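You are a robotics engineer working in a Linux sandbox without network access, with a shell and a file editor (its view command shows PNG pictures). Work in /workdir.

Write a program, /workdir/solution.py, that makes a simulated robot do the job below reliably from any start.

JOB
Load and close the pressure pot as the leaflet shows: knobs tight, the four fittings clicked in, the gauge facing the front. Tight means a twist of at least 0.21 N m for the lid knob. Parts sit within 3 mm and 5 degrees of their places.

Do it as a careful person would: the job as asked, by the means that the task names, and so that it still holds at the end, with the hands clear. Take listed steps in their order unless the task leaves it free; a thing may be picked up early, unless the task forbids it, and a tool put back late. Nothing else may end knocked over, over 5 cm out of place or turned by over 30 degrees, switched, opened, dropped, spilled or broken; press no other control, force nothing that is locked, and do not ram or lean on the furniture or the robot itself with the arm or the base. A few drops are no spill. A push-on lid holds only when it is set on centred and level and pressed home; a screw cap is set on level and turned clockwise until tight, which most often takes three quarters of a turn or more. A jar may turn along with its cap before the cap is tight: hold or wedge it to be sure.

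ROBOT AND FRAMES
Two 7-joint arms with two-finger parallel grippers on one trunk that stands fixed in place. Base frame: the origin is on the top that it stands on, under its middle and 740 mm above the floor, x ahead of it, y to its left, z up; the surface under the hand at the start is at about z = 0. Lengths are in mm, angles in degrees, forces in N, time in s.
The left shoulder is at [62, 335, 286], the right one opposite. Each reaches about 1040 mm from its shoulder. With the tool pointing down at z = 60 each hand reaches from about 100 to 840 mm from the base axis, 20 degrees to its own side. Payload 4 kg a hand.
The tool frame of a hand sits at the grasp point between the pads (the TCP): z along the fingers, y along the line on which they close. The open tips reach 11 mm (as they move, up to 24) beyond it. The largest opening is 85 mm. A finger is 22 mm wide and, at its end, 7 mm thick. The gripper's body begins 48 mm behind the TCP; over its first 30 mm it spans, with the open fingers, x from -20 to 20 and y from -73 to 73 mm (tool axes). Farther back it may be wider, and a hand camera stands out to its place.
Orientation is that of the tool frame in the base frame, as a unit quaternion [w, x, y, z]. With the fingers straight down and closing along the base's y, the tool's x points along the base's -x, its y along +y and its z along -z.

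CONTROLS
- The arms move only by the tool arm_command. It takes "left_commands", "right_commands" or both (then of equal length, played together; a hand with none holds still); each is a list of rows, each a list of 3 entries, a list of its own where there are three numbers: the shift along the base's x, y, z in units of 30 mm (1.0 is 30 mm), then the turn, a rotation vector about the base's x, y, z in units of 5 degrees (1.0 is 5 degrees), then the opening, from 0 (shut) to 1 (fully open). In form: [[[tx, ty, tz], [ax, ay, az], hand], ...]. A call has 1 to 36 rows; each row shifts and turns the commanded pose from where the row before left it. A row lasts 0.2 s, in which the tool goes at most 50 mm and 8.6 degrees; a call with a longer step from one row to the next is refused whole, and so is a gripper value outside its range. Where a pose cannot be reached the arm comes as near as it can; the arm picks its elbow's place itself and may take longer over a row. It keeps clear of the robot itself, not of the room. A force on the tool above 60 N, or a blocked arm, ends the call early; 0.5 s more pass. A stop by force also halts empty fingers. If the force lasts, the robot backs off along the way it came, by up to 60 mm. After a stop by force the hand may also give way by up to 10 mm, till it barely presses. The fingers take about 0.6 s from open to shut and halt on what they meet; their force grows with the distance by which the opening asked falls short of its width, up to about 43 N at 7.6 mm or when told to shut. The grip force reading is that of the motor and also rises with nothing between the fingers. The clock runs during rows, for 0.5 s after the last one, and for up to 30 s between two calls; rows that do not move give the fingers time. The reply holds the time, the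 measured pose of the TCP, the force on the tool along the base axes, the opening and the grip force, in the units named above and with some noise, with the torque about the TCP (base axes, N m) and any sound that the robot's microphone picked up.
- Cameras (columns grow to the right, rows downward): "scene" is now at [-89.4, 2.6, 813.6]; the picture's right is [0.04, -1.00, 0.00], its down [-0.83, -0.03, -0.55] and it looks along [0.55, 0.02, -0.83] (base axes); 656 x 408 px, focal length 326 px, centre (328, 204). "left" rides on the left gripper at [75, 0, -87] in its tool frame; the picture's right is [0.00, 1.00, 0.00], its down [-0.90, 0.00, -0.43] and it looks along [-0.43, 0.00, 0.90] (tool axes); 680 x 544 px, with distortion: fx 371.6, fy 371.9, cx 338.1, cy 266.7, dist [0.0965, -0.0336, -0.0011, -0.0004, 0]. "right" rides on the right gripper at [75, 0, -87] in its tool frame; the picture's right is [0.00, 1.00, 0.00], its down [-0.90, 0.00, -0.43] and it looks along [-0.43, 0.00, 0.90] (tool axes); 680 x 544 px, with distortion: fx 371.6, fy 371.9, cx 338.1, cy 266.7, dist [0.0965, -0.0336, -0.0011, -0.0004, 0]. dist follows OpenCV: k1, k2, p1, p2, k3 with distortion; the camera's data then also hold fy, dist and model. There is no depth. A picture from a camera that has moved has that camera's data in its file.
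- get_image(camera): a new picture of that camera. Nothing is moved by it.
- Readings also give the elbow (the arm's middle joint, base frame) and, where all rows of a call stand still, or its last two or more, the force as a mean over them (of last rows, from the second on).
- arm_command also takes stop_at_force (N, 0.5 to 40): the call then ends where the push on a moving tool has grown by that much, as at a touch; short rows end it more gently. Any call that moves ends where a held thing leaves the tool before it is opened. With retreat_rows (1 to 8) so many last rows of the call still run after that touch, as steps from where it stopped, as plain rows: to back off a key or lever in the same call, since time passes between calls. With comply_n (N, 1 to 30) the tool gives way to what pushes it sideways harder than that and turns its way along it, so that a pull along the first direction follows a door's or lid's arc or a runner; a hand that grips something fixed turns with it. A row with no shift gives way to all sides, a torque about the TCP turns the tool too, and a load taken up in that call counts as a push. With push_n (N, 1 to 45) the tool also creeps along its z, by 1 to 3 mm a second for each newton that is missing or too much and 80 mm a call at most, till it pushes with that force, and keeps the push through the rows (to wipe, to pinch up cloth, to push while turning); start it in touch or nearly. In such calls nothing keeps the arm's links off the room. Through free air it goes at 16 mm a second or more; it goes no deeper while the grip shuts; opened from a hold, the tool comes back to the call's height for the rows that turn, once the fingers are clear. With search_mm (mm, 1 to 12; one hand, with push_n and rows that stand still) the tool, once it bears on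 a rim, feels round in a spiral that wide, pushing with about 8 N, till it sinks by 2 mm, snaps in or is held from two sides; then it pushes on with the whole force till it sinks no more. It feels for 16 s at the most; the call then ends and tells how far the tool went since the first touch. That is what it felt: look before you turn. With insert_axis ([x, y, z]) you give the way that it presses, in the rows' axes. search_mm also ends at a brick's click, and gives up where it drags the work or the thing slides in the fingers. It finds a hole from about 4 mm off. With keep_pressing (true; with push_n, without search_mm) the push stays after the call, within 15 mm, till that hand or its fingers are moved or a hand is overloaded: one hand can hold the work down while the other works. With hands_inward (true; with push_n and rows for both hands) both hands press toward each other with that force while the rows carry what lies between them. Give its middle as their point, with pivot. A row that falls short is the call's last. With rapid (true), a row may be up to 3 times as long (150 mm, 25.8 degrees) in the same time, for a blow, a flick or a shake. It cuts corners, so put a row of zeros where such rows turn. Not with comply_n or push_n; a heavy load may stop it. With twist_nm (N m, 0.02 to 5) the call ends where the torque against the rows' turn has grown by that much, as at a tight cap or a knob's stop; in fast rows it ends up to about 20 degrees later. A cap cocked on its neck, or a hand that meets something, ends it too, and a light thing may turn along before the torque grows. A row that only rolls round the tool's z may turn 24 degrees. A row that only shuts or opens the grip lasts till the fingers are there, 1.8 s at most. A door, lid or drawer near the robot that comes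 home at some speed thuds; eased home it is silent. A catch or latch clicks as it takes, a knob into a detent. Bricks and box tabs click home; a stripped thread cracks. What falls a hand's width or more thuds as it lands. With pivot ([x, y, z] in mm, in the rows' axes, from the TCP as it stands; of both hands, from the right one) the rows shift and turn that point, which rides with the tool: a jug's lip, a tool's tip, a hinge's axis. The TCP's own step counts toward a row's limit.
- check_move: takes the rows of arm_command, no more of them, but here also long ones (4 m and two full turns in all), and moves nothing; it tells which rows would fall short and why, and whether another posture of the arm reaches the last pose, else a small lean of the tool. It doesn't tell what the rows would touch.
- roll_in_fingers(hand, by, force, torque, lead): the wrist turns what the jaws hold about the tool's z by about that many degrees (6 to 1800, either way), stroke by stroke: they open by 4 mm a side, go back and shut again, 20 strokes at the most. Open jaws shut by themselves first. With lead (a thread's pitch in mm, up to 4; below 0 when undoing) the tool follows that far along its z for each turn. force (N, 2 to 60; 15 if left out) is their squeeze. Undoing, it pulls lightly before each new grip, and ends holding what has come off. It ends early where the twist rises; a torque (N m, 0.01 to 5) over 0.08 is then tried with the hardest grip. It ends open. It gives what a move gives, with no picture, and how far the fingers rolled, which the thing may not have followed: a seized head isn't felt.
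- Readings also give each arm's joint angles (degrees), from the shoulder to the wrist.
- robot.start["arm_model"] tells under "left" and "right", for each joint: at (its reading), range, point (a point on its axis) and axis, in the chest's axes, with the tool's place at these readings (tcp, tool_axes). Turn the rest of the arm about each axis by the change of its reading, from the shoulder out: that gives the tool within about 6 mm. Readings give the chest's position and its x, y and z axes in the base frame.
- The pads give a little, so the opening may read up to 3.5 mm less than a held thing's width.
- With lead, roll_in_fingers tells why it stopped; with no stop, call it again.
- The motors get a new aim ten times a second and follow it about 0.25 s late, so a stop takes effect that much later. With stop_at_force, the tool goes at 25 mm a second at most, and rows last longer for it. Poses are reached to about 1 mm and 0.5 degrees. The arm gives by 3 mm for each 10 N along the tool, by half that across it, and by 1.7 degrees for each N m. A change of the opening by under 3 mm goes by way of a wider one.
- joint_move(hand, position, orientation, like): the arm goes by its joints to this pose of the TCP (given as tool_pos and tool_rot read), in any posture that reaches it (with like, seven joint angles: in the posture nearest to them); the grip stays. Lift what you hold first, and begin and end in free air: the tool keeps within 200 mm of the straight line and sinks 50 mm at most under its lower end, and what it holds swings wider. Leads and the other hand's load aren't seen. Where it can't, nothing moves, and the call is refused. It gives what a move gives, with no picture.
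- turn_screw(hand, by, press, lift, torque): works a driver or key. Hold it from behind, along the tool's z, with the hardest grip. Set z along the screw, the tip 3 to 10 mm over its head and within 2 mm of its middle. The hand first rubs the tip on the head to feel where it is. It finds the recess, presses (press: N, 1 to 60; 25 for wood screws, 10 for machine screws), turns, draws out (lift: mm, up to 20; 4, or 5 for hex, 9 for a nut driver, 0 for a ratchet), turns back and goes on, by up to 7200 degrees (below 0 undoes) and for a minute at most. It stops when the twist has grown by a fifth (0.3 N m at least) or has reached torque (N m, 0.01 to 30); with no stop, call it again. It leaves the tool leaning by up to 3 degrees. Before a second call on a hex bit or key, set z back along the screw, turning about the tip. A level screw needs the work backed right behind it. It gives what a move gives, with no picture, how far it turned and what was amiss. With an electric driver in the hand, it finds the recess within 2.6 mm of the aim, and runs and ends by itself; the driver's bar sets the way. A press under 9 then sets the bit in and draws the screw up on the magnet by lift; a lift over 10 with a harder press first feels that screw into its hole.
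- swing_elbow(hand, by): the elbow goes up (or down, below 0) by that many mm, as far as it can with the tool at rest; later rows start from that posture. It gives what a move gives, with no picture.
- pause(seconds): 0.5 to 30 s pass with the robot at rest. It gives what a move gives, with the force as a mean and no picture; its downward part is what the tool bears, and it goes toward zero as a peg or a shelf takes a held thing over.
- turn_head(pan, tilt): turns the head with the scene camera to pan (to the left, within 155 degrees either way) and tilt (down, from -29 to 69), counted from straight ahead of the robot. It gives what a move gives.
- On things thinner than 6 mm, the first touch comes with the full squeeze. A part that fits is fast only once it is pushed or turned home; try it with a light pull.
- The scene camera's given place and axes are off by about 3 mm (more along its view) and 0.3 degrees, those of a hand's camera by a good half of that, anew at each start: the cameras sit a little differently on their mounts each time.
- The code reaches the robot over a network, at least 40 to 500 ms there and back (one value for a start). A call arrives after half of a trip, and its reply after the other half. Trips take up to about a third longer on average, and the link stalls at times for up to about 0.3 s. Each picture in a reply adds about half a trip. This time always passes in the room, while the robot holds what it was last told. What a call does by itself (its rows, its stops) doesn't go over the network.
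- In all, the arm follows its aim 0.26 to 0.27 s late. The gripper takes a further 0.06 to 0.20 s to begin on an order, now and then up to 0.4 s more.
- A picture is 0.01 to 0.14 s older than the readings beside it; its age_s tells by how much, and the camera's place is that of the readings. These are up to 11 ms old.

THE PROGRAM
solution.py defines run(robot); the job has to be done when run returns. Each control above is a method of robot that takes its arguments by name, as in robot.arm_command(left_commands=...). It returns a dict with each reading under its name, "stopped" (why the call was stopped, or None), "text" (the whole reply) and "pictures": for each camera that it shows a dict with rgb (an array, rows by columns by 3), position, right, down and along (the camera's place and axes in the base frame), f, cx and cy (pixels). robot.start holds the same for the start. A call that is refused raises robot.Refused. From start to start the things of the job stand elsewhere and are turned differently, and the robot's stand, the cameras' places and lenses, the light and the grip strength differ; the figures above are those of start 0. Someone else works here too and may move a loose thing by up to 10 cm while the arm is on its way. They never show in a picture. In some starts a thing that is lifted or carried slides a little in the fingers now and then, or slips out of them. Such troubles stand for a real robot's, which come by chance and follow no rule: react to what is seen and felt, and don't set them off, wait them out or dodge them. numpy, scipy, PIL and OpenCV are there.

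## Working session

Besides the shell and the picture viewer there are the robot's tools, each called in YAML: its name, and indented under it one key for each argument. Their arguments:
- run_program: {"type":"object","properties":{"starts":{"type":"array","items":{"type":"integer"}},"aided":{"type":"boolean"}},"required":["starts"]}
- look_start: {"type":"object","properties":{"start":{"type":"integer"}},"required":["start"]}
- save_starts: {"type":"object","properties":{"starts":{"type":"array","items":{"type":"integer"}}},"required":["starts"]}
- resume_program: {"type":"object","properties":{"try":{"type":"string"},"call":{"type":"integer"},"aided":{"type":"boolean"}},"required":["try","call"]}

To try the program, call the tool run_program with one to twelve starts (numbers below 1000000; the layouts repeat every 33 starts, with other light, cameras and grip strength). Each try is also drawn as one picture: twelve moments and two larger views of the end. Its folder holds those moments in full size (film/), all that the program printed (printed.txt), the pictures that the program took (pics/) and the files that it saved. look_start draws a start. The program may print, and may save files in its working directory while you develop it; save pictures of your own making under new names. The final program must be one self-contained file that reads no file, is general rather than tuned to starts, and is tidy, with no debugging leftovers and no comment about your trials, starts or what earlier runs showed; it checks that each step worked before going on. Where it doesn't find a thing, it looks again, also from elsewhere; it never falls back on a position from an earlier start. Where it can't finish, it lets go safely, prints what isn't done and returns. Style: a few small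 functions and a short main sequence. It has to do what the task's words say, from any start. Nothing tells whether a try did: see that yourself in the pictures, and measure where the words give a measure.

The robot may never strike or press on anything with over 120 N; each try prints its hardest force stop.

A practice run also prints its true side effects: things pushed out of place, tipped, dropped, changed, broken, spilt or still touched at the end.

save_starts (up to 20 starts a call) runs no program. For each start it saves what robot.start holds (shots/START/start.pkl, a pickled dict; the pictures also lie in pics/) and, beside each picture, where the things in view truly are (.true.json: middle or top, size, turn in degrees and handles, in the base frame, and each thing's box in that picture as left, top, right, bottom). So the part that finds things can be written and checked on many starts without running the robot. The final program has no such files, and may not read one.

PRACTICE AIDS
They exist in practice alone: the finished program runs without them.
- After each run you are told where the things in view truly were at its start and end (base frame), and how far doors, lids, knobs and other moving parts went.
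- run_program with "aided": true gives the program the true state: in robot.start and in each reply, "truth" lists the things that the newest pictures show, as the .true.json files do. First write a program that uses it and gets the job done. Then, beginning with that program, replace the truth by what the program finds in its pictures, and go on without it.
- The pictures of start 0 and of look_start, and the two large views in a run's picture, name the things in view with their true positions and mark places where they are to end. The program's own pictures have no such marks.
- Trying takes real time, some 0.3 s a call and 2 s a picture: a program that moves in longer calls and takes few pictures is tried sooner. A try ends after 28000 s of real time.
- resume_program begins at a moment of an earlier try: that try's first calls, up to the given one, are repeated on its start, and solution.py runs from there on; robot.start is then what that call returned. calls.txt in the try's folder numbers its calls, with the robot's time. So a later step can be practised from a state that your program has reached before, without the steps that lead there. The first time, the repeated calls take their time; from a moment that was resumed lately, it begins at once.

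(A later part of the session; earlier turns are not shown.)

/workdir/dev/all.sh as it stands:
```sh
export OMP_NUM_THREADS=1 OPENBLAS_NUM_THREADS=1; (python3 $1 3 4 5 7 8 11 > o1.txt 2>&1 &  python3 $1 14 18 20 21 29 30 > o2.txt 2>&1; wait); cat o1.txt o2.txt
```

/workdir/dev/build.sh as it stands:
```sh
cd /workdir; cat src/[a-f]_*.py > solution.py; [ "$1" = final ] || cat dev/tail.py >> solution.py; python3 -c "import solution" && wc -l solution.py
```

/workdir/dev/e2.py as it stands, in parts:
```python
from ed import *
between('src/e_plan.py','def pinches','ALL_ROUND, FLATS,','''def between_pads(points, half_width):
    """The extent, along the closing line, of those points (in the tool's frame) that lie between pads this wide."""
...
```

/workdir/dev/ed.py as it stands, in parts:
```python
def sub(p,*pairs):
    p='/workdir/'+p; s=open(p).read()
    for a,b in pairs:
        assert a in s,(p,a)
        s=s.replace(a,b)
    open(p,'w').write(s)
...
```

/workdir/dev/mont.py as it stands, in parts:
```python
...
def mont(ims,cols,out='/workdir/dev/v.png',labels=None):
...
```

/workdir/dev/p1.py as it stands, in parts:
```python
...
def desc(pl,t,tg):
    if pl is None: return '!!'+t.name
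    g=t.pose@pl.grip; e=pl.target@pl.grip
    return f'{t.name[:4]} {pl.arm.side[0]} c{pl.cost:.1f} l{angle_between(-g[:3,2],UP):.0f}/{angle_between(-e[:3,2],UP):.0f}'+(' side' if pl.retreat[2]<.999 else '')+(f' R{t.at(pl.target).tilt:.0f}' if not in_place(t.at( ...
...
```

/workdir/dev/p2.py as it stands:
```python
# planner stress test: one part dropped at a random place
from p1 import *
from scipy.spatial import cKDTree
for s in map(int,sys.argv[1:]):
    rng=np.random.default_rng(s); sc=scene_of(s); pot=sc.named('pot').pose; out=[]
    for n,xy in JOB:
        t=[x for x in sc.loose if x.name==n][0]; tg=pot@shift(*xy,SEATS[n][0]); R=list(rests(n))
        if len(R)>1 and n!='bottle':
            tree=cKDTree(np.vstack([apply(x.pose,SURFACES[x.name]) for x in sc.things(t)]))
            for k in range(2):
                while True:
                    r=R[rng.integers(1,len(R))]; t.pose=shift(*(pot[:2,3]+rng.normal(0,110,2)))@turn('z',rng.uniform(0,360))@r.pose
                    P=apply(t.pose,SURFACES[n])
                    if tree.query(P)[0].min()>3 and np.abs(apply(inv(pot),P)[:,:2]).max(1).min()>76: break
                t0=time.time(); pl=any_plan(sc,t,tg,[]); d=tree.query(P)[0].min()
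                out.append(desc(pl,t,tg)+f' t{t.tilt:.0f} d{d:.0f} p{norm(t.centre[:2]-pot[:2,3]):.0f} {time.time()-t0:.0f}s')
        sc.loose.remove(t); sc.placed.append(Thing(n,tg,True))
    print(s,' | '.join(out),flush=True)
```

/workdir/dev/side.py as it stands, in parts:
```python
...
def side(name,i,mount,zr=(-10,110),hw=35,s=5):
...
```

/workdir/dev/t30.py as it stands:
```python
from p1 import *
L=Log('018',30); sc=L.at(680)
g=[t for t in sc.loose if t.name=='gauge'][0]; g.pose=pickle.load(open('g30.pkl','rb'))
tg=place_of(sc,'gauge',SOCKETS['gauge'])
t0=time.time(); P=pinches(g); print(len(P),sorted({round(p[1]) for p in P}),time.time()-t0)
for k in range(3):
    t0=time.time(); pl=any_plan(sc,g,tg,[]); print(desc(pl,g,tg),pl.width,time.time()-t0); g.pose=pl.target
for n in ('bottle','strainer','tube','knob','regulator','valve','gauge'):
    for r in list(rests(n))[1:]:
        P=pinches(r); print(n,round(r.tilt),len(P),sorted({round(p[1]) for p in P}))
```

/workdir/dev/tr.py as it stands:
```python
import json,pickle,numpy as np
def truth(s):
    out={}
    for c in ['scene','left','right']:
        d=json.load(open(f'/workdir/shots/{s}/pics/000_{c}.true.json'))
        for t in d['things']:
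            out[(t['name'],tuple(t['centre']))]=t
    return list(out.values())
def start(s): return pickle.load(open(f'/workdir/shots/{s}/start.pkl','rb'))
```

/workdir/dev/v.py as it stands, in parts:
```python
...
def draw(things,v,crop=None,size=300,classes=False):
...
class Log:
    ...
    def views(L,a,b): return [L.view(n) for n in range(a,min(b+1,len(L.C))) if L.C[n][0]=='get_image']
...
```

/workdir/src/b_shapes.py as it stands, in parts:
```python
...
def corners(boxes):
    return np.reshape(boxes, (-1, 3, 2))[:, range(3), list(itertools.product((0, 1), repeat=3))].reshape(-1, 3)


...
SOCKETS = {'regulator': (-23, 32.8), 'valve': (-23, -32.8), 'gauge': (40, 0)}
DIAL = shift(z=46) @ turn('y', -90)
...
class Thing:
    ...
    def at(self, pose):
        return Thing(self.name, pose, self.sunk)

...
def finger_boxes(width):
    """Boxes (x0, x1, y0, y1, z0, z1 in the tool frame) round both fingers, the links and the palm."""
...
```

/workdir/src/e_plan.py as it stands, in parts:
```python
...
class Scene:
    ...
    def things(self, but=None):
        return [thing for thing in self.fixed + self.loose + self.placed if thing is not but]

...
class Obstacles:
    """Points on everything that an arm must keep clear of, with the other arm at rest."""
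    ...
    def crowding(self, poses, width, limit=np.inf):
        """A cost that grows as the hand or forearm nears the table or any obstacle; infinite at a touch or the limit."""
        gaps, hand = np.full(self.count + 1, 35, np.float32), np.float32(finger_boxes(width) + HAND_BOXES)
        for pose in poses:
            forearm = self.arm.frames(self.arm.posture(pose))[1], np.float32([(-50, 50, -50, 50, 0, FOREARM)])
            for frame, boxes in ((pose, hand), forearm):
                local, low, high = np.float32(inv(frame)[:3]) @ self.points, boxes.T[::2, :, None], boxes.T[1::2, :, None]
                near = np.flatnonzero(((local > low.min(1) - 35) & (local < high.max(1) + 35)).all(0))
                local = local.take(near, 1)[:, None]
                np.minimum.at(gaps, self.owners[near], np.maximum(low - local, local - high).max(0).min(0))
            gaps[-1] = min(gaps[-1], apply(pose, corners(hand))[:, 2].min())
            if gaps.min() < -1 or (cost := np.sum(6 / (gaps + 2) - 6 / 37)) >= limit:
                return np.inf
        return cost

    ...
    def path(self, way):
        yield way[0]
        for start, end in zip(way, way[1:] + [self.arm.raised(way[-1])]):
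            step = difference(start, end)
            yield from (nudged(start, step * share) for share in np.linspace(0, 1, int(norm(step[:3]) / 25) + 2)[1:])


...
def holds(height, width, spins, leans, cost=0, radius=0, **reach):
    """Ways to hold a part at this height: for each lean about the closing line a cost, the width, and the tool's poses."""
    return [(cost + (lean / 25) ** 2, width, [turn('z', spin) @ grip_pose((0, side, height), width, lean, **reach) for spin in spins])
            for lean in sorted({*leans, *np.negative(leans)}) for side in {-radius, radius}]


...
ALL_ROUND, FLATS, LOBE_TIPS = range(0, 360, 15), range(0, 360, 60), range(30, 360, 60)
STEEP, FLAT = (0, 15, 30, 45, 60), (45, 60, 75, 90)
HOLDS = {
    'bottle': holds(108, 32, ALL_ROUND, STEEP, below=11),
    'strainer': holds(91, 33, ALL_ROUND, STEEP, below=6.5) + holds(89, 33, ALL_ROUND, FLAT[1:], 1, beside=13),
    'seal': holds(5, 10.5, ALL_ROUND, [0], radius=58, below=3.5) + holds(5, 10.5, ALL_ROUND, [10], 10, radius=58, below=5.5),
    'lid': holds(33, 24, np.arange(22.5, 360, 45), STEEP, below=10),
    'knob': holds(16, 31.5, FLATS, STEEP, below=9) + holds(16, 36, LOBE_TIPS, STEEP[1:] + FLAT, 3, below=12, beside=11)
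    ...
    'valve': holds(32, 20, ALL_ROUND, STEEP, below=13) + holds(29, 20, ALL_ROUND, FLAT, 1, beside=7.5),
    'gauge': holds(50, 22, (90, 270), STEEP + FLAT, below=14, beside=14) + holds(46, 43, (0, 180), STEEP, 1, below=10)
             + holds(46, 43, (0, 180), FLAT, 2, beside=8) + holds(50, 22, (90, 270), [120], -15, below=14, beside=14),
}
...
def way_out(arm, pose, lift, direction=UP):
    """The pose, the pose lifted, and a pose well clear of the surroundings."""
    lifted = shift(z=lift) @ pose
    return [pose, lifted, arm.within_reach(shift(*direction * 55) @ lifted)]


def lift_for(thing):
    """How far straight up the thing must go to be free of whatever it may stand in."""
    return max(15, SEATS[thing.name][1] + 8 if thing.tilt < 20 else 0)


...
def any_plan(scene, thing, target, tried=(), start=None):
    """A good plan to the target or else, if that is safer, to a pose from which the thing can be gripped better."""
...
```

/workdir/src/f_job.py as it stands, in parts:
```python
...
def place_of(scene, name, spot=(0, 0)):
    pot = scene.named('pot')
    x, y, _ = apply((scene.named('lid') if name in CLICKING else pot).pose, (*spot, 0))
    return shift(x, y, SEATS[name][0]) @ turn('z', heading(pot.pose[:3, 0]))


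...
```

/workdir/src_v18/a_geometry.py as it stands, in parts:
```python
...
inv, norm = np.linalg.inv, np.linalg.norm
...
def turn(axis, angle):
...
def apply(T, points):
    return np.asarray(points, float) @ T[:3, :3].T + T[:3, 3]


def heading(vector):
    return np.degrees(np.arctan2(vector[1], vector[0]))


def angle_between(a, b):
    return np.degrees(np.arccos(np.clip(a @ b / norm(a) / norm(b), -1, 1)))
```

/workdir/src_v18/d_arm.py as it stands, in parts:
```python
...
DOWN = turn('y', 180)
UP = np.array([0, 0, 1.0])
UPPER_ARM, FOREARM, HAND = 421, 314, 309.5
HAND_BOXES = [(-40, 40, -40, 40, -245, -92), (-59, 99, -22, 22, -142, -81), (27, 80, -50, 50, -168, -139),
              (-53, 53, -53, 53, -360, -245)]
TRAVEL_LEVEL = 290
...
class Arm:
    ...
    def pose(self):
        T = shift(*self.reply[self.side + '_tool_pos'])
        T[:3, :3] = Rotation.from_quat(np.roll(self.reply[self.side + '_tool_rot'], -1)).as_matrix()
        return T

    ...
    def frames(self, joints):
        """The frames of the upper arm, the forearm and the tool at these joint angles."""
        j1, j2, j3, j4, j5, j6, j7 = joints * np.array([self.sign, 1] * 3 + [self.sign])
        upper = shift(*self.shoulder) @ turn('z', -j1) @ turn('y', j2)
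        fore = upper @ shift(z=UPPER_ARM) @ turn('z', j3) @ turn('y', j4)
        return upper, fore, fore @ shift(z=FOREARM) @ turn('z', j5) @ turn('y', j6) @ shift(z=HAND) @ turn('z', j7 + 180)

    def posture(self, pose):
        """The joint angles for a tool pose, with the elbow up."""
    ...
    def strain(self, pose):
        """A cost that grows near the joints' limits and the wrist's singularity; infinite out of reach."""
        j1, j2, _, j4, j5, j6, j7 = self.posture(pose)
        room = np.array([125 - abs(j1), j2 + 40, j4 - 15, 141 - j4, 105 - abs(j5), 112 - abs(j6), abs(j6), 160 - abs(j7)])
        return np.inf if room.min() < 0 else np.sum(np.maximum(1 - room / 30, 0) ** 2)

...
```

run_program:
  starts: [5,7,30,9,10,12,13,15,16,17,18,19]
  aided: true

```text
start 5: the program ran to its end; ended at 1761 s after 678 calls; force stops 0; side effects: none; picture: runs/019_start5/film.png
truly, at the start (base frame, mm): sealant bottle middle [556.0, 253.0, 57.0], turned -48.0 degrees; neck strainer middle [493.0, 572.0, 48.0], turned 155.0 degrees; lid seal middle [228.0, 361.0, 16.0], turned -79.0 degrees; pot lid middle [234.0, -174.0, 25.0], turned -15.0 degrees; lid knob middle [203.0, 171.0, 12.0], turned -87.0 degrees; lid knob middle [330.0, 116.0, 12.0], turned -90.0 degrees; lid knob middle [265.0, 179.0, 12.0], turned 110.0 degrees; dip tube middle [583.0, 428.0, 90.0], turned -113.0 degrees; pressure gauge middle [375.0, 29.0, 34.0], turned 85.0 degrees; safety valve middle [204.0, 36.0, 24.0], turned 132.0 degrees; air regulator middle [395.0, 96.0, 34.0], turned -74.0 degrees; fittings rack middle [426.0, -1.0, 13.0], turned -75.0 degrees; strainer rack middle [340.0, 505.0, 43.0], turned -90.0 degrees; lid rest middle [283.0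, -73.0, 6.0], turned -105.0 degrees; tube stand middle [583.0, 428.0, 70.0], turned -113.0 degrees; leaflet middle [675.0, -95.0, 133.0], turned -88.0 degrees
truly, at the end (base frame, mm): lid seal middle [420.0, 170.0, 131.0], turned -177.0 degrees; pot lid middle [407.0, 170.0, 154.0], turned -90.0 degrees; lid knob middle [447.0, 97.0, 154.0], turned -125.0 degrees; lid knob middle [342.0, 170.0, 154.0], turned -137.0 degrees; lid knob middle [447.0, 243.0, 154.0], turned 73.0 degrees; dip tube middle [419.0, 170.0, 123.0], turned -152.0 degrees; pressure gauge middle [460.0, 170.0, 179.0], turned -90.0 degrees; safety valve middle [396.0, 137.0, 169.0], turned 99.0 degrees; air regulator middle [396.0, 203.0, 171.0], turned 131.0 degrees; strainer rack middle [340.0, 505.0, 43.0], turned -90.0 degrees; seal rest middle [228.0, 360.0, 6.0], turned -79.0 degrees
the fingers did not close on the lid; trying again

start 7: the program ran to its end; ended at 2014 s after 722 calls; force stops 0; side effects: none; picture: runs/019_start7/film.png
truly, at the start (base frame, mm): sealant bottle middle [143.0, -95.0, 57.0], turned -11.0 degrees; neck strainer middle [407.0, 152.0, 48.0], turned -73.0 degrees; lid seal middle [285.0, -91.0, 16.0], turned -12.0 degrees; pot lid middle [727.0, -148.0, 31.0], turned -136.0 degrees; lid knob middle [504.0, -16.0, 12.0], turned -169.0 degrees; lid knob middle [479.0, -103.0, 12.0], turned 2.0 degrees; lid knob middle [567.0, -59.0, 12.0], turned -42.0 degrees; dip tube middle [244.0, 102.0, 90.0], turned 31.0 degrees; pressure gauge middle [581.0, 55.0, 34.0], turned -105.0 degrees; safety valve middle [485.0, 155.0, 24.0], turned -142.0 degrees; air regulator middle [668.0, 218.0, 26.0], turned -105.0 degrees;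 seal rest middle [285.0, -91.0, 6.0], turned -12.0 degrees; tube stand middle [244.0, 102.0, 70.0], turned 31.0 degrees; lid rest middle [673.0, -112.0, 6.0], turned 4.0 degrees; strainer rack middle [145.0, -10.0, 43.0], turned 0.0 degrees
truly, at the end (base frame, mm): pot lid middle [480.0, 57.0, 154.0], turned 0.0 degrees; lid knob middle [553.0, 97.0, 154.0], turned 142.0 degrees; lid knob middle [480.0, -8.0, 154.0], turned -39.0 degrees; lid knob middle [407.0, 97.0, 154.0], turned -26.0 degrees; dip tube middle [480.0, 70.0, 123.0], turned 100.0 degrees; pressure gauge middle [581.0, 55.0, 34.0], turned -105.0 degrees; safety valve middle [513.0, 47.0, 169.0], turned -75.0 degrees; air regulator middle [447.0, 47.0, 171.0], turned 16.0 degrees
there is no safe grip on the gauge; trying again
there is no safe grip on the gauge; trying again
there is no safe grip on the gauge; trying again
there is no safe grip on the gauge; trying again
there is no safe grip on the gauge; trying again
there is no safe grip on the gauge; trying again
there is no safe grip on the gauge; trying again
there is no safe grip on the gauge; trying again
there is no safe grip on the gauge; trying again
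there is no safe grip on the gauge; trying again
there is no safe grip on the gauge; trying again
there is no safe grip on the gauge; trying again
Stopped: the gauge could not be put in. Not done: gauge

start 30: the program ran to its end; ended at 2096 s after 804 calls; force stops 0; side effects: none; picture: runs/019_start30/film.png
truly, at the start (base frame, mm): sealant bottle middle [447.0, 155.0, 57.0], turned -36.0 degrees; neck strainer middle [130.0, -106.0, 48.0], turned -175.0 degrees; lid seal middle [340.0, -110.0, 16.0], turned 1.0 degrees; pot lid middle [764.0, -245.0, 30.0], turned -66.0 degrees; lid knob middle [456.0, -98.0, 12.0], turned 54.0 degrees; lid knob middle [533.0, -89.0, 12.0], turned -13.0 degrees; lid knob middle [547.0, -189.0, 12.0], turned 19.0 degrees; dip tube middle [207.0, 63.0, 90.0], turned 1.0 degrees; pressure gauge middle [634.0, -114.0, 11.0], turned 57.0 degrees; safety valve middle [763.0, 146.0, 24.0], turned -141.0 degrees; air regulator middle [894.0, 46.0, 26.0], turned 25.0 degrees; seal rest middle [340.0, -110.0, 6.0], turned 1.0 degrees; strainer rack middle [195.0, -60.0, 43.0], turned 0.0 degrees; tube stand middle [207.0, 63.0, 70.0], turned 1.0 degrees; leaflet middle [735.0, 280.0, 133.0], turned -1.0 degrees; lid rest middle [700.0, -198.0, 6.0], turned 20.0 degrees
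truly, at the end (base frame, mm): lid seal middle [529.0, 21.0, 131.0], turned -84.0 degrees; pot lid middle [530.0, 7.0, 154.0], turned 0.0 degrees; lid knob middle [603.0, 47.0, 154.0], turned 34.0 degrees; lid knob middle [530.0, -58.0, 154.0], turned -55.0 degrees; lid knob middle [457.0, 47.0, 154.0], turned -26.0 degrees; dip tube middle [530.0, 20.0, 123.0], turned 137.0 degrees; pressure gauge middle [530.0, 61.0, 179.0], turned 0.0 degrees; safety valve middle [563.0, -3.0, 169.0], turned -177.0 degrees; air regulator middle [497.0, -3.0, 171.0], turned 72.0 degrees
the tube slipped out of the fingers; trying again

start 9: the program ran to its end; ended at 1777 s after 730 calls; force stops 0; side effects: none; picture: runs/019_start9/film.png
truly, at the start (base frame, mm): sealant bottle middle [488.0, 361.0, 57.0], turned -96.0 degrees; neck strainer middle [569.0, 73.0, 48.0], turned 9.0 degrees; lid seal middle [268.0, 182.0, 16.0], turned -84.0 degrees; pot lid middle [249.0, -276.0, 26.0], turned -89.0 degrees; lid knob middle [211.0, 6.0, 12.0], turned -101.0 degrees; lid knob middle [315.0, 15.0, 12.0], turned 45.0 degrees; lid knob middle [268.0, -58.0, 12.0], turned -105.0 degrees; dip tube middle [441.0, 272.0, 90.0], turned -68.0 degrees; pressure gauge middle [436.0, -145.0, 34.0], turned -26.0 degrees; safety valve middle [415.0, -264.0, 24.0], turned 127.0 degrees; air regulator middle [565.0, -285.0, 26.0], turned -121.0 degrees; strainer rack middle [340.0, 305.0, 43.0], turned -90.0 degrees; seal rest middle [268.0, 182.0, 6.0], turned -84.0 degrees; tube stand middle [441.0, 272.0, 70.0], turned -68.0 degrees; lid rest middle [324.0, -202.0, 6.0], turned -90.0 degrees; fittings rack middle [485.0, -270.0, 13.0], turned -90.0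 degrees
truly, at the end (base frame, mm): pot lid middle [407.0, -31.0, 154.0], turned -90.0 degrees; lid knob middle [447.0, 43.0, 154.0], turned -118.0 degrees; lid knob middle [447.0, -103.0, 154.0], turned -179.0 degrees; lid knob middle [342.0, -30.0, 154.0], turned 166.0 degrees; dip tube middle [419.0, -31.0, 123.0], turned -15.0 degrees; pressure gauge middle [460.0, -31.0, 179.0], turned -91.0 degrees; safety valve middle [396.0, -64.0, 169.0], turned -163.0 degrees; air regulator middle [396.0, 2.0, 171.0], turned -89.0 degrees; strainer rack middle [340.0, 305.0, 43.0], turned -90.0 degrees
the seal slipped out of the fingers; trying again

start 10: the program ran to its end; ended at 1624 s after 689 calls; force stops 0; side effects: none; picture: runs/019_start10/film.png
truly, at the start (base frame, mm): sealant bottle middle [542.0, 294.0, 57.0], turned 30.0 degrees; neck strainer middle [207.0, 125.0, 48.0], turned 165.0 degrees; lid seal middle [407.0, 269.0, 16.0], turned -94.0 degrees; pot lid middle [293.0, -236.0, 31.0], turned 85.0 degrees; lid knob middle [270.0, 220.0, 12.0], turned -102.0 degrees; lid knob middle [299.0, 129.0, 12.0], turned 124.0 degrees; lid knob middle [240.0, -47.0, 12.0], turned -65.0 degrees; dip tube middle [448.0, 390.0, 90.0], turned -94.0 degrees; pressure gauge middle [439.0, -140.0, 34.0], turned 116.0 degrees; safety valve middle [435.0, -213.0, 24.0], turned 172.0 degrees; air regulator middle [507.0, 8.0, 26.0], turned 139.0 degrees; strainer rack middle [340.0, 405.0, 43.0], turned -90.0 degrees; tube stand middle [448.0, 390.0, 70.0], turned -94.0 degrees; seal rest middle [407.0, 269.0, 6.0], turned -94.0 degrees; lid rest middle [342.0, -195.0, 6.0], turned -88.0 degrees; fittings rack middle [498.0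, -213.0, 13.0], turned -82.0 degrees
truly, at the end (base frame, mm): lid seal middle [421.0, 70.0, 131.0], turned -134.0 degrees; pot lid middle [408.0, 70.0, 154.0], turned -90.0 degrees; lid knob middle [342.0, 70.0, 154.0], turned -66.0 degrees; lid knob middle [447.0, 143.0, 154.0], turned 118.0 degrees; lid knob middle [447.0, -3.0, 154.0], turned -123.0 degrees; dip tube middle [420.0, 70.0, 123.0], turned -146.0 degrees; pressure gauge middle [461.0, 70.0, 179.0], turned -90.0 degrees; safety valve middle [397.0, 38.0, 169.0], turned -162.0 degrees; air regulator middle [398.0, 104.0, 171.0], turned 119.0 degrees; strainer rack middle [340.0, 405.0, 43.0], turned -90.0 degrees; tube stand middle [448.0, 390.0, 70.0], turned -94.0 degrees

start 12: the program ran to its end; ended at 1843 s after 726 calls; force stops 0; side effects: none; picture: runs/019_start12/film.png
truly, at the start (base frame, mm): sealant bottle middle [488.0, 152.0, 57.0], turned 173.0 degrees; neck strainer middle [596.0, 152.0, 48.0], turned -163.0 degrees; lid seal middle [243.0, 171.0, 16.0], turned -67.0 degrees; pot lid middle [271.0, -361.0, 27.0], turned 50.0 degrees; lid knob middle [277.0, 24.0, 12.0], turned 100.0 degrees; lid knob middle [295.0, -35.0, 12.0], turned -79.0 degrees; lid knob middle [215.0, -154.0, 12.0], turned 105.0 degrees; dip tube middle [477.0, 289.0, 90.0], turned -111.0 degrees; pressure gauge middle [374.0, -163.0, 34.0], turned 42.0 degrees; safety valve middle [205.0, -98.0, 24.0], turned -100.0 degrees; air regulator middle [518.0, -33.0, 26.0], turned 3.0 degrees; strainer rack middle [340.0, 305.0, 43.0], turned -90.0 degrees; fittings rack middle [485.0, -270.0, 13.0], turned -90.0 degrees; seal rest middle [243.0, 171.0, 6.0], turned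 -67.0 degrees; leaflet middle [666.0, -285.0, 133.0], turned -89.0 degrees; lid rest middle [342.0, -306.0, 6.0], turned -112.0 degrees
truly, at the end (base frame, mm): pot lid middle [407.0, -31.0, 154.0], turned -90.0 degrees; lid knob middle [447.0, -103.0, 154.0], turned -119.0 degrees; lid knob middle [447.0, 43.0, 154.0], turned 124.0 degrees; lid knob middle [342.0, -30.0, 154.0], turned -17.0 degrees; dip tube middle [419.0, -31.0, 123.0], turned -69.0 degrees; pressure gauge middle [460.0, -31.0, 179.0], turned -90.0 degrees; safety valve middle [396.0, -64.0, 169.0], turned 146.0 degrees; air regulator middle [396.0, 2.0, 171.0], turned -54.0 degrees; strainer rack middle [340.0, 305.0, 43.0], turned -90.0 degrees

start 13: the program ran to its end; ended at 1667 s after 645 calls; force stops 0; side effects: none; picture: runs/019_start13/film.png
truly, at the start (base frame, mm): sealant bottle middle [385.0, 388.0, 57.0], turned 163.0 degrees; neck strainer middle [430.0, 522.0, 48.0], turned -51.0 degrees; lid seal middle [225.0, 361.0, 16.0], turned -117.0 degrees; pot lid middle [268.0, -60.0, 31.0], turned 0.0 degrees; lid knob middle [200.0, 235.0, 12.0], turned -119.0 degrees; lid knob middle [207.0, 167.0, 12.0], turned -171.0 degrees; lid knob middle [152.0, 136.0, 12.0], turned -76.0 degrees; dip tube middle [485.0, 416.0, 90.0], turned -106.0 degrees; pressure gauge middle [441.0, 70.0, 34.0], turned 105.0 degrees; safety valve middle [502.0, -95.0, 24.0], turned 50.0 degrees; air regulator middle [148.0, 26.0, 26.0], turned 174.0 degrees; strainer rack middle [290.0, 505.0, 43.0], turned -90.0 degrees; fittings rack middle [435.0, -70.0, 13.0], turned -90.0 degrees; lid rest middle [267.0, -30.0, 6.0], turned -79.0 degrees; leaflet middle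 [634.0, -20.0, 133.0], turned -89.0 degrees; tube stand middle [485.0, 416.0, 70.0], turned -106.0 degrees
truly, at the end (base frame, mm): pot lid middle [357.0, 169.0, 154.0], turned -90.0 degrees; lid knob middle [397.0, 97.0, 154.0], turned -74.0 degrees; lid knob middle [292.0, 170.0, 154.0], turned 111.0 degrees; lid knob middle [397.0, 243.0, 154.0], turned 124.0 degrees; dip tube middle [369.0, 169.0, 123.0], turned -133.0 degrees; pressure gauge middle [410.0, 169.0, 179.0], turned -90.0 degrees; safety valve middle [346.0, 136.0, 169.0], turned 113.0 degrees; air regulator middle [346.0, 202.0, 171.0], turned -170.0 degrees; strainer rack middle [290.0, 505.0, 43.0], turned -90.0 degrees; seal rest middle [225.0, 362.0, 6.0], turned -117.0 degrees; tube stand middle [485.0, 416.0, 70.0], turned -106.0 degrees

start 15: the program ran to its end; ended at 1661 s after 674 calls; force stops 0; side effects: none; picture: runs/019_start15/film.png
truly, at the start (base frame, mm): sealant bottle middle [568.0, 282.0, 57.0], turned 115.0 degrees; neck strainer middle [246.0, 576.0, 48.0], turned -38.0 degrees; lid seal middle [229.0, 372.0, 16.0], turned -80.0 degrees; pot lid middle [243.0, -77.0, 31.0], turned 165.0 degrees; lid knob middle [149.0, 176.0, 12.0], turned -148.0 degrees; lid knob middle [339.0, 276.0, 12.0], turned -80.0 degrees; lid knob middle [253.0, 141.0, 12.0], turned -118.0 degrees; dip tube middle [432.0, 455.0, 90.0], turned -109.0 degrees; pressure gauge middle [410.0, 59.0, 34.0], turned 35.0 degrees; safety valve middle [528.0, -13.0, 24.0], turned -14.0 degrees; air regulator middle [505.0, -114.0, 26.0], turned -94.0 degrees; fittings rack middle [435.0, -70.0, 13.0], turned -90.0 degrees; tube stand middle [432.0, 455.0, 70.0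], turned -109.0 degrees; strainer rack middle [290.0, 505.0, 43.0], turned -90.0 degrees; lid rest middle [265.0, -79.0, 6.0], turned -107.0 degrees; leaflet middle [649.0, -50.0, 133.0], turned -90.0 degrees
truly, at the end (base frame, mm): pot lid middle [357.0, 171.0, 154.0], turned -90.0 degrees; lid knob middle [397.0, 243.0, 154.0], turned 124.0 degrees; lid knob middle [397.0, 97.0, 154.0], turned 61.0 degrees; lid knob middle [292.0, 170.0, 154.0], turned 170.0 degrees; dip tube middle [370.0, 171.0, 123.0], turned 108.0 degrees; pressure gauge middle [411.0, 171.0, 179.0], turned -89.0 degrees; safety valve middle [346.0, 138.0, 169.0], turned 41.0 degrees; air regulator middle [347.0, 204.0, 171.0], turned 26.0 degrees; strainer rack middle [290.0, 505.0, 43.0], turned -90.0 degrees; tube stand middle [432.0, 455.0, 70.0], turned -109.0 degrees; seal rest middle [230.0, 371.0, 6.0], turned -80.0 degrees

start 16: the program ran to its end; ended at 1822 s after 688 calls; force stops 0; side effects: none; picture: runs/019_start16/film.png
truly, at the start (base frame, mm): sealant bottle middle [162.0, 35.0, 57.0], turned 153.0 degrees; neck strainer middle [316.0, 490.0, 48.0], turned 126.0 degrees; lid seal middle [313.0, 259.0, 16.0], turned -112.0 degrees; pot lid middle [220.0, -170.0, 27.0], turned -43.0 degrees; lid knob middle [236.0, 131.0, 12.0], turned -76.0 degrees; lid knob middle [299.0, 82.0, 12.0], turned -96.0 degrees; lid knob middle [283.0, 14.0, 12.0], turned 16.0 degrees; dip tube middle [468.0, 335.0, 90.0], turned -73.0 degrees; pressure gauge middle [412.0, -24.0, 34.0], turned -10.0 degrees; safety valve middle [412.0, -252.0, 24.0], turned -42.0 degrees; air regulator middle [477.0, -143.0, 26.0], turned 175.0 degrees; tube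 stand middle [468.0, 335.0, 70.0], turned -73.0 degrees; strainer rack middle [340.0, 405.0, 43.0], turned -90.0 degrees; seal rest middle [313.0, 259.0, 6.0], turned -112.0 degrees; fittings rack middle [519.0, -124.0, 13.0], turned -71.0 degrees; leaflet middle [699.0, -150.0, 133.0], turned -90.0 degrees
truly, at the end (base frame, mm): pot lid middle [407.0, 70.0, 154.0], turned -90.0 degrees; lid knob middle [342.0, 70.0, 154.0], turned -72.0 degrees; lid knob middle [447.0, -3.0, 154.0], turned 7.0 degrees; lid knob middle [447.0, 143.0, 154.0], turned -174.0 degrees; dip tube middle [419.0, 70.0, 123.0], turned -106.0 degrees; pressure gauge middle [460.0, 70.0, 179.0], turned -90.0 degrees; safety valve middle [396.0, 37.0, 169.0], turned -17.0 degrees; air regulator middle [396.0, 103.0, 171.0], turned -75.0 degrees; strainer rack middle [340.0, 405.0, 43.0], turned -90.0 degrees
the gauge has moved; trying again

start 17: the program ran to its end; ended at 1714 s after 691 calls; force stops 0; side effects: none; picture: runs/019_start17/film.png
truly, at the start (base frame, mm): sealant bottle middle [460.0, 74.0, 57.0], turned 91.0 degrees; neck strainer middle [477.0, 361.0, 48.0], turned -132.0 degrees; lid seal middle [248.0, 161.0, 16.0], turned -68.0 degrees; pot lid middle [268.0, -304.0, 25.0], turned -30.0 degrees; lid knob middle [381.0, 119.0, 12.0], turned -91.0 degrees; lid knob middle [308.0, -104.0, 12.0], turned -18.0 degrees; lid knob middle [201.0, -7.0, 12.0], turned -25.0 degrees; dip tube middle [471.0, 200.0, 90.0], turned -128.0 degrees; pressure gauge middle [459.0, -199.0, 34.0], turned 67.0 degrees; safety valve middle [536.0, 57.0, 24.0], turned 158.0 degrees; air regulator middle [531.0, -49.0, 26.0], turned -138.0 degrees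; fittings rack middle [463.0, -297.0, 13.0], turned -111.0 degrees; strainer rack middle [340.0, 305.0, 43.0], turned -90.0 degrees; tube stand middle [471.0, 200.0, 70.0], turned -128.0 degrees; lid rest middle [304.0, -197.0, 6.0], turned -77.0 degrees; seal rest middle [248.0, 161.0, 6.0], turned -68.0 degrees
truly, at the end (base frame, mm): lid seal middle [420.0, -30.0, 131.0], turned 2.0 degrees; pot lid middle [407.0, -31.0, 154.0], turned -90.0 degrees; lid knob middle [447.0, -103.0, 154.0], turned 59.0 degrees; lid knob middle [342.0, -30.0, 154.0], turned -75.0 degrees; lid knob middle [447.0, 43.0, 154.0], turned 1.0 degrees; dip tube middle [419.0, -31.0, 123.0], turned 167.0 degrees; pressure gauge middle [460.0, -31.0, 179.0], turned -90.0 degrees; safety valve middle [396.0, -64.0, 169.0], turned 56.0 degrees; air regulator middle [396.0, 2.0, 171.0], turned 172.0 degrees; strainer rack middle [340.0, 305.0, 43.0], turned -90.0 degrees
the fingers did not close on the knob; trying again

start 18: the program ran to its end; ended at 1865 s after 713 calls; force stops 0; side effects: none; picture: runs/019_start18/film.png
truly, at the start (base frame, mm): sealant bottle middle [376.0, 274.0, 57.0], turned 173.0 degrees; neck strainer middle [468.0, 108.0, 48.0], turned -104.0 degrees; lid seal middle [318.0, 27.0, 16.0], turned 10.0 degrees; pot lid middle [732.0, -248.0, 24.0], turned 74.0 degrees; lid knob middle [448.0, -132.0, 12.0], turned 143.0 degrees; lid knob middle [546.0, -93.0, 12.0], turned 0.0 degrees; lid knob middle [628.0, -56.0, 12.0], turned 16.0 degrees; dip tube middle [188.0, 36.0, 90.0], turned -17.0 degrees; pressure gauge middle [626.0, -165.0, 16.0], turned 81.0 degrees; safety valve middle [924.0, 105.0, 24.0], turned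 -40.0 degrees; air regulator middle [889.0, 28.0, 26.0], turned -178.0 degrees; strainer rack middle [195.0, -60.0, 43.0], turned 0.0 degrees; seal rest middle [318.0, 27.0, 6.0], turned 10.0 degrees; tube stand middle [188.0, 36.0, 70.0], turned -17.0 degrees; leaflet middle [650.0, 269.0, 133.0], turned 3.0 degrees
truly, at the end (base frame, mm): lid seal middle [530.0, 20.0, 131.0], turned -94.0 degrees; pot lid middle [529.0, 7.0, 154.0], turned 0.0 degrees; lid knob middle [530.0, -58.0, 154.0], turned 19.0 degrees; lid knob middle [457.0, 47.0, 154.0], turned 157.0 degrees; lid knob middle [603.0, 47.0, 154.0], turned -85.0 degrees; dip tube middle [529.0, 19.0, 123.0], turned 82.0 degrees; pressure gauge middle [529.0, 60.0, 179.0], turned 0.0 degrees; safety valve middle [562.0, -4.0, 169.0], turned -167.0 degrees; air regulator middle [496.0, -4.0, 171.0], turned -127.0 degrees
the gauge has moved; trying again

start 19: the program ran to its end; ended at 1685 s after 663 calls; force stops 0; side effects: none; picture: runs/019_start19/film.png
truly, at the start (base frame, mm): sealant bottle middle [479.0, 271.0, 57.0], turned 32.0 degrees; neck strainer middle [392.0, 511.0, 48.0], turned -91.0 degrees; lid seal middle [303.0, 364.0, 16.0], turned -93.0 degrees; pot lid middle [160.0, -89.0, 25.0], turned -174.0 degrees; lid knob middle [275.0, 258.0, 12.0], turned -72.0 degrees; lid knob middle [228.0, 158.0, 12.0], turned -112.0 degrees; lid knob middle [155.0, 88.0, 12.0], turned 110.0 degrees; dip tube middle [472.0, 404.0, 90.0], turned -107.0 degrees; pressure gauge middle [394.0, 48.0, 34.0], turned 21.0 degrees; safety valve middle [285.0, 92.0, 24.0], turned 82.0 degrees; air regulator middle [472.0, -4.0, 15.0], turned 91.0 degrees; fittings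 rack middle [421.0, -54.0, 13.0], turned -86.0 degrees; leaflet middle [591.0, -83.0, 133.0], turned -91.0 degrees; lid rest middle [260.0, -58.0, 6.0], turned -76.0 degrees; strainer rack middle [290.0, 505.0, 43.0], turned -90.0 degrees; tube stand middle [472.0, 404.0, 70.0], turned -107.0 degrees
truly, at the end (base frame, mm): lid seal middle [371.0, 170.0, 131.0], turned 149.0 degrees; pot lid middle [357.0, 170.0, 154.0], turned -90.0 degrees; lid knob middle [397.0, 97.0, 154.0], turned -61.0 degrees; lid knob middle [292.0, 170.0, 154.0], turned -136.0 degrees; lid knob middle [397.0, 243.0, 154.0], turned -178.0 degrees; dip tube middle [370.0, 170.0, 123.0], turned -134.0 degrees; pressure gauge middle [411.0, 171.0, 179.0], turned -90.0 degrees; safety valve middle [347.0, 137.0, 169.0], turned 87.0 degrees; air regulator middle [347.0, 203.0, 171.0], turned -19.0 degrees; strainer rack middle [290.0, 505.0, 43.0], turned -90.0 degrees; seal rest middle [302.0, 364.0, 6.0], turned -93.0 degrees; tube stand middle [472.0, 404.0, 70.0], turned -107.0 degrees
```

```bash
cd /workdir; cat > dev/an.sh <<'E'
r=$1; shift; for d in /workdir/runs/${r}_start*; do echo "--- ${d##*start}"; grep -E "FAILED in (pick|seat|locate|take|tight|inst)|NOT|EXAMINE.*None|NO PLAN|SET DOWN|BAD|thud|crack|slid|t[1-9][0-9]*\] overview|Trace|end;" $d/trace.txt | cut -c1-150 | uniq -f2 | head -${N:-12}; done
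E
bash dev/an.sh 019; grep -o '!![^|]*' dev/p2b.txt | tr '\n' ';'; echo; grep -o '|' dev/p2b.txt | wc -l
```

```text
--- 10
[689 t1624] end; cpu 139 real 2171
--- 12
[725 t1842] end; cpu 141 real 2279
--- 13
[643 t1667] end; cpu 132 real 2144
--- 15
[674 t1661] end; cpu 158 real 2183
--- 16
[641 t1698] FAILED in pick : the gauge has moved
[687 t1822] end; cpu 172 real 2413
--- 17
[220 t580] FAILED in pick : the fingers did not close on the knob
[691 t1714] end; cpu 170 real 2246
--- 18
[508 t1290] overview
[665 t1735] FAILED in pick : the gauge has moved
[710 t1865] end; cpu 166 real 2334
--- 19
[662 t1685] end; cpu 171 real 2246
--- 30
[547 t1377]    joint_move [454.7  15.3 454.8] f [ 1.2 -0.2 -0.8] ['heard: thud, thud', 'stopped (left hand): the held thing left the tool']
[692 t1790] SET DOWN
[804 t2096] end; cpu 158 real 2585
--- 5
[179 t498] FAILED in pick : the fingers did not close on the lid
[678 t1760] end; cpu 155 real 2220
--- 7
[641 t1666] NO PLAN
[717 t1993] FAILED in install : the gauge could not be put in
[722 t2014] end; cpu 299 real 2593
--- 9
[140 t374]    arm_command [325.6 181.1 315.9] f [0.1 0.4 0.3] ['heard: thud', 'stopped in row 8 (right hand): the held thing left the tool']
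[730 t1777] end; cpu 153 real 2320
!!tube t87 d3 p354 4s ;!!regulator t88 d20 p127 15s ;!!knob t180 d10 p124 12s ;!!knob t58 d13 p119 20s ;!!valve t90 d11 p103 14s ;!!tube t87 d22 p317 30s ;
180
```

```bash
cd /workdir/dev; cat > t7.py <<'E'
from p1 import *
L=Log('019',7); sc=L.at(720)
g=[t for t in sc.loose if t.name=='gauge'][0]; print(g.pose.round(2))
print([(t.name,t.pose[:3,3].round(),round(heading(t.pose[:3,0]))) for t in sc.things()])
V=L.views(700,722); v=V[-3:]
mont([draw(sc.things()[1:],x) for x in v],3)
E
python3 t7.py; sed -n '/===== gauge/,$p' ../runs/019_start7/trace.txt | head -4
```

```text
[[  1.    0.3   0.  580.8]
 [ -0.3   1.   -0.   54.8]
 [ -0.    0.    1.   -0. ]
 [  0.    0.    0.    1. ]]
[('robot', array([0., 0., 0.]), 0), ('pot', array([480.,  70.,   0.]), 90), ('leaflet', array([701., 252.,   0.]), 90), ('rack', array([720., 135.,   0.]), 0), ('block', array([145., -10.,   0.]), 0), ('stand', array([244., 103.,   0.]), 1), ('gauge', array([581.,  55.,  -0.]), -15), ('bottle', array([479.,  70.,   8.]), 105), ('strainer', array([480.,  70.,  38.]), 63), ('seal', array([480.,  69., 127.]), -75), ('lid', array([480.,  70., 135.]), 90), ('knob', array([480.,  -8., 141.]), -10), ('knob', array([406.,  97., 140.]), 4), ('knob', array([553.,  97., 141.]), -9), ('tube', array([480.,  70.,  45.]), -167), ('regulator', array([447.,  47., 145.]), -166), ('valve', array([513.,  47., 145.]), 70)]
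[633 t1645] ===== gauge
[641 t1666] located gauge@[580  55  34] t0/0 err[-0.5  0.1 -0.3] y-0 [0.62 1.7 0.78]
[641 t1666] NO PLAN
[647 t1696] located gauge@[581  55  34] t0/0 err[-0.4 -0.2 -0.3] y-0 [0.61 1.7 0.80]
```

View /workdir/dev/v.png

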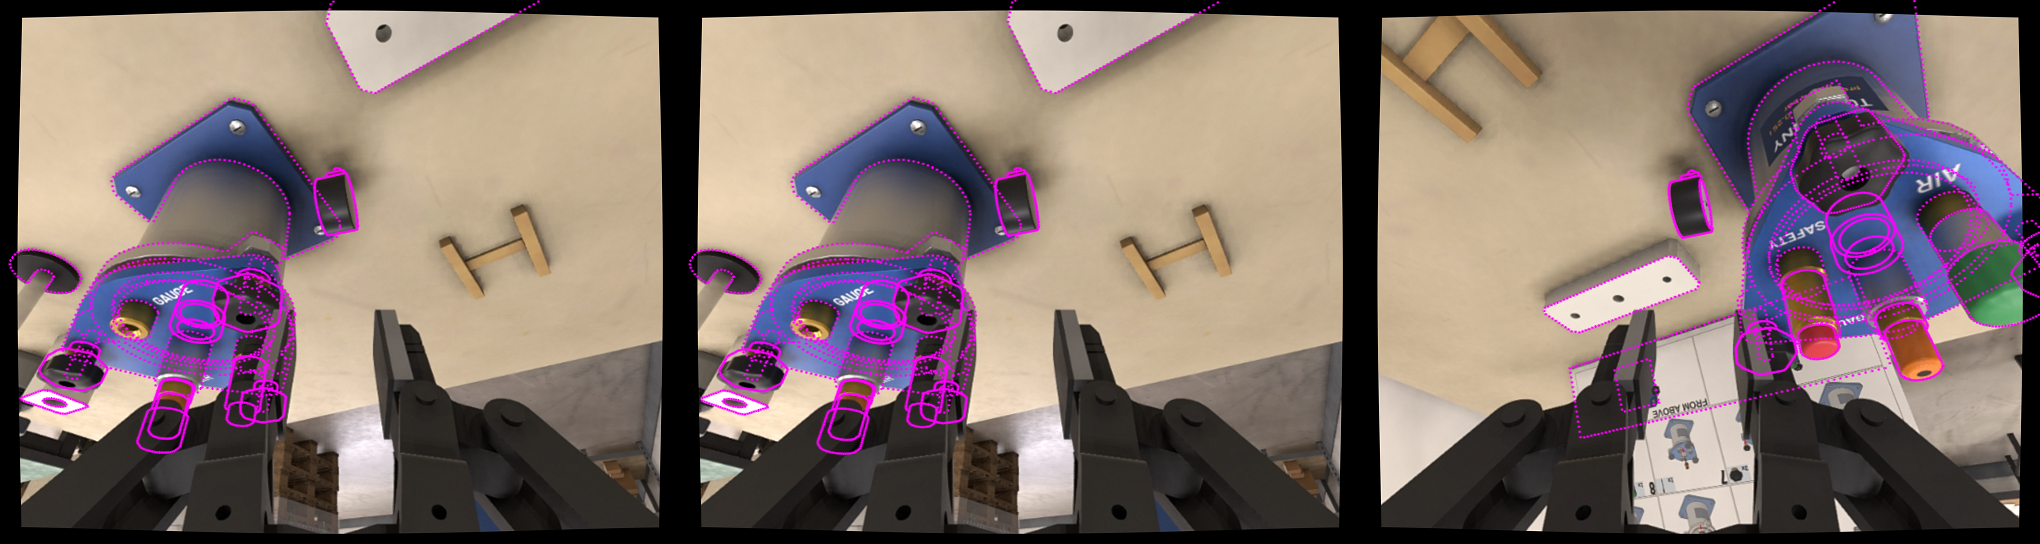

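```bash
cd /workdir/dev; cat > why.py <<'E'
from p1 import *
def why(sc,thing,ways=None,top=14):
    rows=[]; names=[t.name for t in sc.things(thing)]+['wood','other','table']
    for arm in sc.arms:
        ob=Obstacles(sc,arm,thing)
        for cost,w,grips in ways or HOLDS[thing.name]:
            for gr in grips:
                G=thing.pose@gr
                if G[2,2]>-.4 : continue
                for rn,r in (('up',UP),('side',-G[:3,2])):
                    way=way_out(arm,G,lift_for(thing),r); st=max(arm.strain(p) for p in way)
                    hand=np.float32(finger_boxes(w+11)+HAND_BOXES); worst=(99,'',0)
                    for i,pose in enumerate(ob.path(way)):
                        for frame,boxes in ((pose,hand),(arm.frames(arm.posture(pose))[1],np.float32([(-50,50,-50,50,0,FOREARM)]))):
                            local=(np.float32(inv(frame)[:3])@ob.points)[:,None]; low,high=boxes.T[::2,:,None],boxes.T[1::2,:,None]
                            d=np.maximum(low-local,local-high).max(0); b,k=np.unravel_index(d.argmin(),d.shape)
                            if d[b,k]<worst[0]: worst=(float(d[b,k]),names[ob.owners[k]],i,b)
                        z=apply(pose,corners(hand))[:,2].min()
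                        if z<worst[0]: worst=(z,'table',i,0)
                    rows.append((worst[0],arm.side[0],round(w),round(angle_between(-G[:3,2],UP)),round(heading(-G[:3,2])),rn,worst[1:],round(st,1),arm.posture(way[0]).round().astype(int)))
    rows.sort(key=lambda r:-r[0])
    for r in rows[:top]: print(round(r[0],1),*r[1:])
if __name__=='__main__':
    L=Log('019',7); sc=L.at(720); g=[t for t in sc.loose if t.name=='gauge'][0]; why(sc,g,top=24)
E
python3 why.py
```

```text
0.5 r 43 30 -15 side ('lid', 5, np.int64(4)) inf [ 27  87   0   0 -22 115 -47]
0.5 r 43 30 -15 side ('lid', 5, np.int64(0)) inf [ 27  87   0   0 -22 115 133]
-2.6 l 43 15 -15 up ('knob', 0, np.int64(10)) 0.1 [ 26  64   0  47  -3  84 -11]
-2.6 l 43 15 -15 side ('knob', 0, np.int64(10)) 0.3 [ 26  64   0  47  -3  84 -11]
-2.6 r 43 15 -15 up ('knob', 0, np.int64(10)) 0.7 [ 31  70   0  32 -11  88 -45]
-2.6 r 43 15 -15 side ('knob', 0, np.int64(10)) 0.9 [ 31  70   0  32 -11  88 -45]
-4.4 r 43 30 -15 up ('lid', 4, np.int64(5)) inf [ 27  87   0   0 -22 115 -47]
-4.4 r 43 30 -15 up ('lid', 4, np.int64(1)) inf [ 27  87   0   0 -22 115 133]
-6.0 l 43 15 -15 up ('valve', 0, np.int64(10)) inf [ 26  64   0  47  -3  84 169]
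-6.0 l 43 15 -15 side ('valve', 0, np.int64(10)) inf [ 26  64   0  47  -3  84 169]
-6.0 r 43 15 -15 up ('valve', 0, np.int64(10)) 0.8 [ 31  70   0  32 -11  88 135]
-6.0 r 43 15 -15 side ('valve', 0, np.int64(10)) 1.0 [ 31  70   0  32 -11  88 135]
-6.5 l 43 30 -15 side ('knob', 4, np.int64(6)) inf [ 25  87   0   0  -6 123 -12]
-6.5 l 43 30 -15 side ('knob', 4, np.int64(2)) inf [ 25  87   0   0  -6 123 168]
-7.2 r 43 45 -15 up ('lid', 6, np.int64(6)) inf [ 23  90   0   0 -32 123 -48]
-7.2 r 43 45 -15 up ('lid', 6, np.int64(2)) inf [ 23  90   0   0 -32 123 132]
-7.3 r 43 45 -15 side ('lid', 6, np.int64(6)) inf [ 23  90   0   0 -32 123 -48]
-7.3 r 43 45 -15 side ('lid', 6, np.int64(2)) inf [ 23  90   0   0 -32 123 132]
-8.0 r 43 45 -15 side ('lid', 6, np.int64(6)) inf [ 24  91   0   0 -32 123 -48]
-8.0 r 43 45 -15 side ('lid', 6, np.int64(2)) inf [ 24  91   0   0 -32 123 132]
-8.0 l 22 60 -105 side ('pot', 1, np.int64(8)) inf [ 51  83   0  30  47 106  51]
-8.0 l 22 60 -105 side ('pot', 1, np.int64(8)) inf [  51   83    0   30   47  106 -129]
-8.0 r 22 60 -105 side ('pot', 1, np.int64(8)) 0.9 [ 14  58   0 102  73 -52 158]
-8.0 r 22 60 -105 side ('pot', 1, np.int64(8)) 0.0 [ 14  58   0 102  73 -52 -22]
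```

```bash
cd /workdir/dev; cat > e3.py <<'E'
from ed import *
sub('src/d_arm.py',("""HAND_BOXES = [(-40, 40, -40, 40, -245, -92), (-59, 99, -22, 22, -142, -81), (27, 80, -50, 50, -168, -139),
              (-53, 53, -53, 53, -360, -245)]""","""# The camera, its module, the wrist, and the hand's body, which is round.
HAND_BOXES = [(-59, 99, -22, 22, -142, -81), (27, 80, -50, 50, -168, -139), (-53, 53, -53, 53, -360, -245),
              (-41, 41, -41, 41, -245, -92)]"""))
sub('src/e_plan.py',
("""                np.minimum.at(gaps, self.owners[near], np.maximum(low - local, local - high).max(0).min(0))
""","""                outside = np.maximum(low - local, local - high)
                if boxes is hand:
                    outside[0, -1] = np.hypot(*local[:2, 0]) - high[0, -1]
                np.minimum.at(gaps, self.owners[near], outside.max(0).min(0))
"""),
("STEEP, FLAT = (0, 15, 30, 45, 60), (45, 60, 75, 90)\n","STEEP, FLAT = (0, 10, 20, 30, 40, 50, 60), (50, 60, 70, 80, 90)\nRIM = holds(46, 43, (0, 180), STEEP, 1, below=10) + holds(46, 43, (0, 180), FLAT, 2, beside=8)\n"),
("""holds(50, 22, (90, 270), STEEP + FLAT, below=14, beside=14) + holds(46, 43, (0, 180), STEEP, 1, below=10)
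             + holds(46, 43, (0, 180), FLAT, 2, beside=8) + holds(50, 22, (90, 270), [120], -15, below=14, beside=14),""",
"""holds(50, 22, (90, 270), STEEP + FLAT, below=14, beside=14) + holds(50, 22, (90, 270), [120], -15, below=14, beside=14)
             + [(cost + abs(roll) / 5, width, DIAL @ turn('z', roll) @ inv(DIAL) @ grips)
                for roll in (0, -15, 15, -30, 30) for cost, width, grips in RIM],"""),
)
E
python3 e3.py; cat >> t7.py <<'E'
t0=time.time(); tg=place_of(sc,'gauge',SOCKETS['gauge']); pl=any_plan(sc,g,tg); print(desc(pl,g,tg),pl.width,time.time()-t0)
E
python3 t7.py | tail -1; python3 t30.py | head -4; bash all.sh p1.py
```

```text
gaug l c5.0 l20/20 43 0.6499137878417969
76 [14, 43, 67] 0.1586463451385498
gaug r c9.2 l40/40 R90 43.06214911843292 47.087932109832764
gaug r c13.8 l20/13 R83 43 6.745922565460205
gaug r c9.9 l43/42 43 0.38670778274536133
3 gaug r c7.9 l32/50 10s
4 knob r c7.5 l30/30 side 8s
5 knob r c5.2 l40/40 | regu l c7.6 l30/30 side 14s
7 knob r c7.5 l40/40 side | valv l c6.3 l30/30 | gaug l c5.2 l20/20 13s
8 regu l c7.2 l35/50 | gaug r c13.0 l25/48 9s
11 gaug l c4.1 l10/10 7s
14 valv r c7.6 l40/50 8s
18 knob r c4.0 l30/30 | valv r c6.3 l50/50 | gaug l c4.2 l55/10 9s
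20 knob r c7.5 l40/40 side 11s
21 knob l c5.8 l20/20 10s
29  7s
30 knob r c4.7 l30/30 | gaug r c16.6 l1/7 R83 18s
```

```bash
cd /workdir; bash dev/build.sh; python3 -c "import solution"; cd dev; (bash all.sh p2.py > p2c.txt 2>&1 &)
```

```text
1378 solution.py
```

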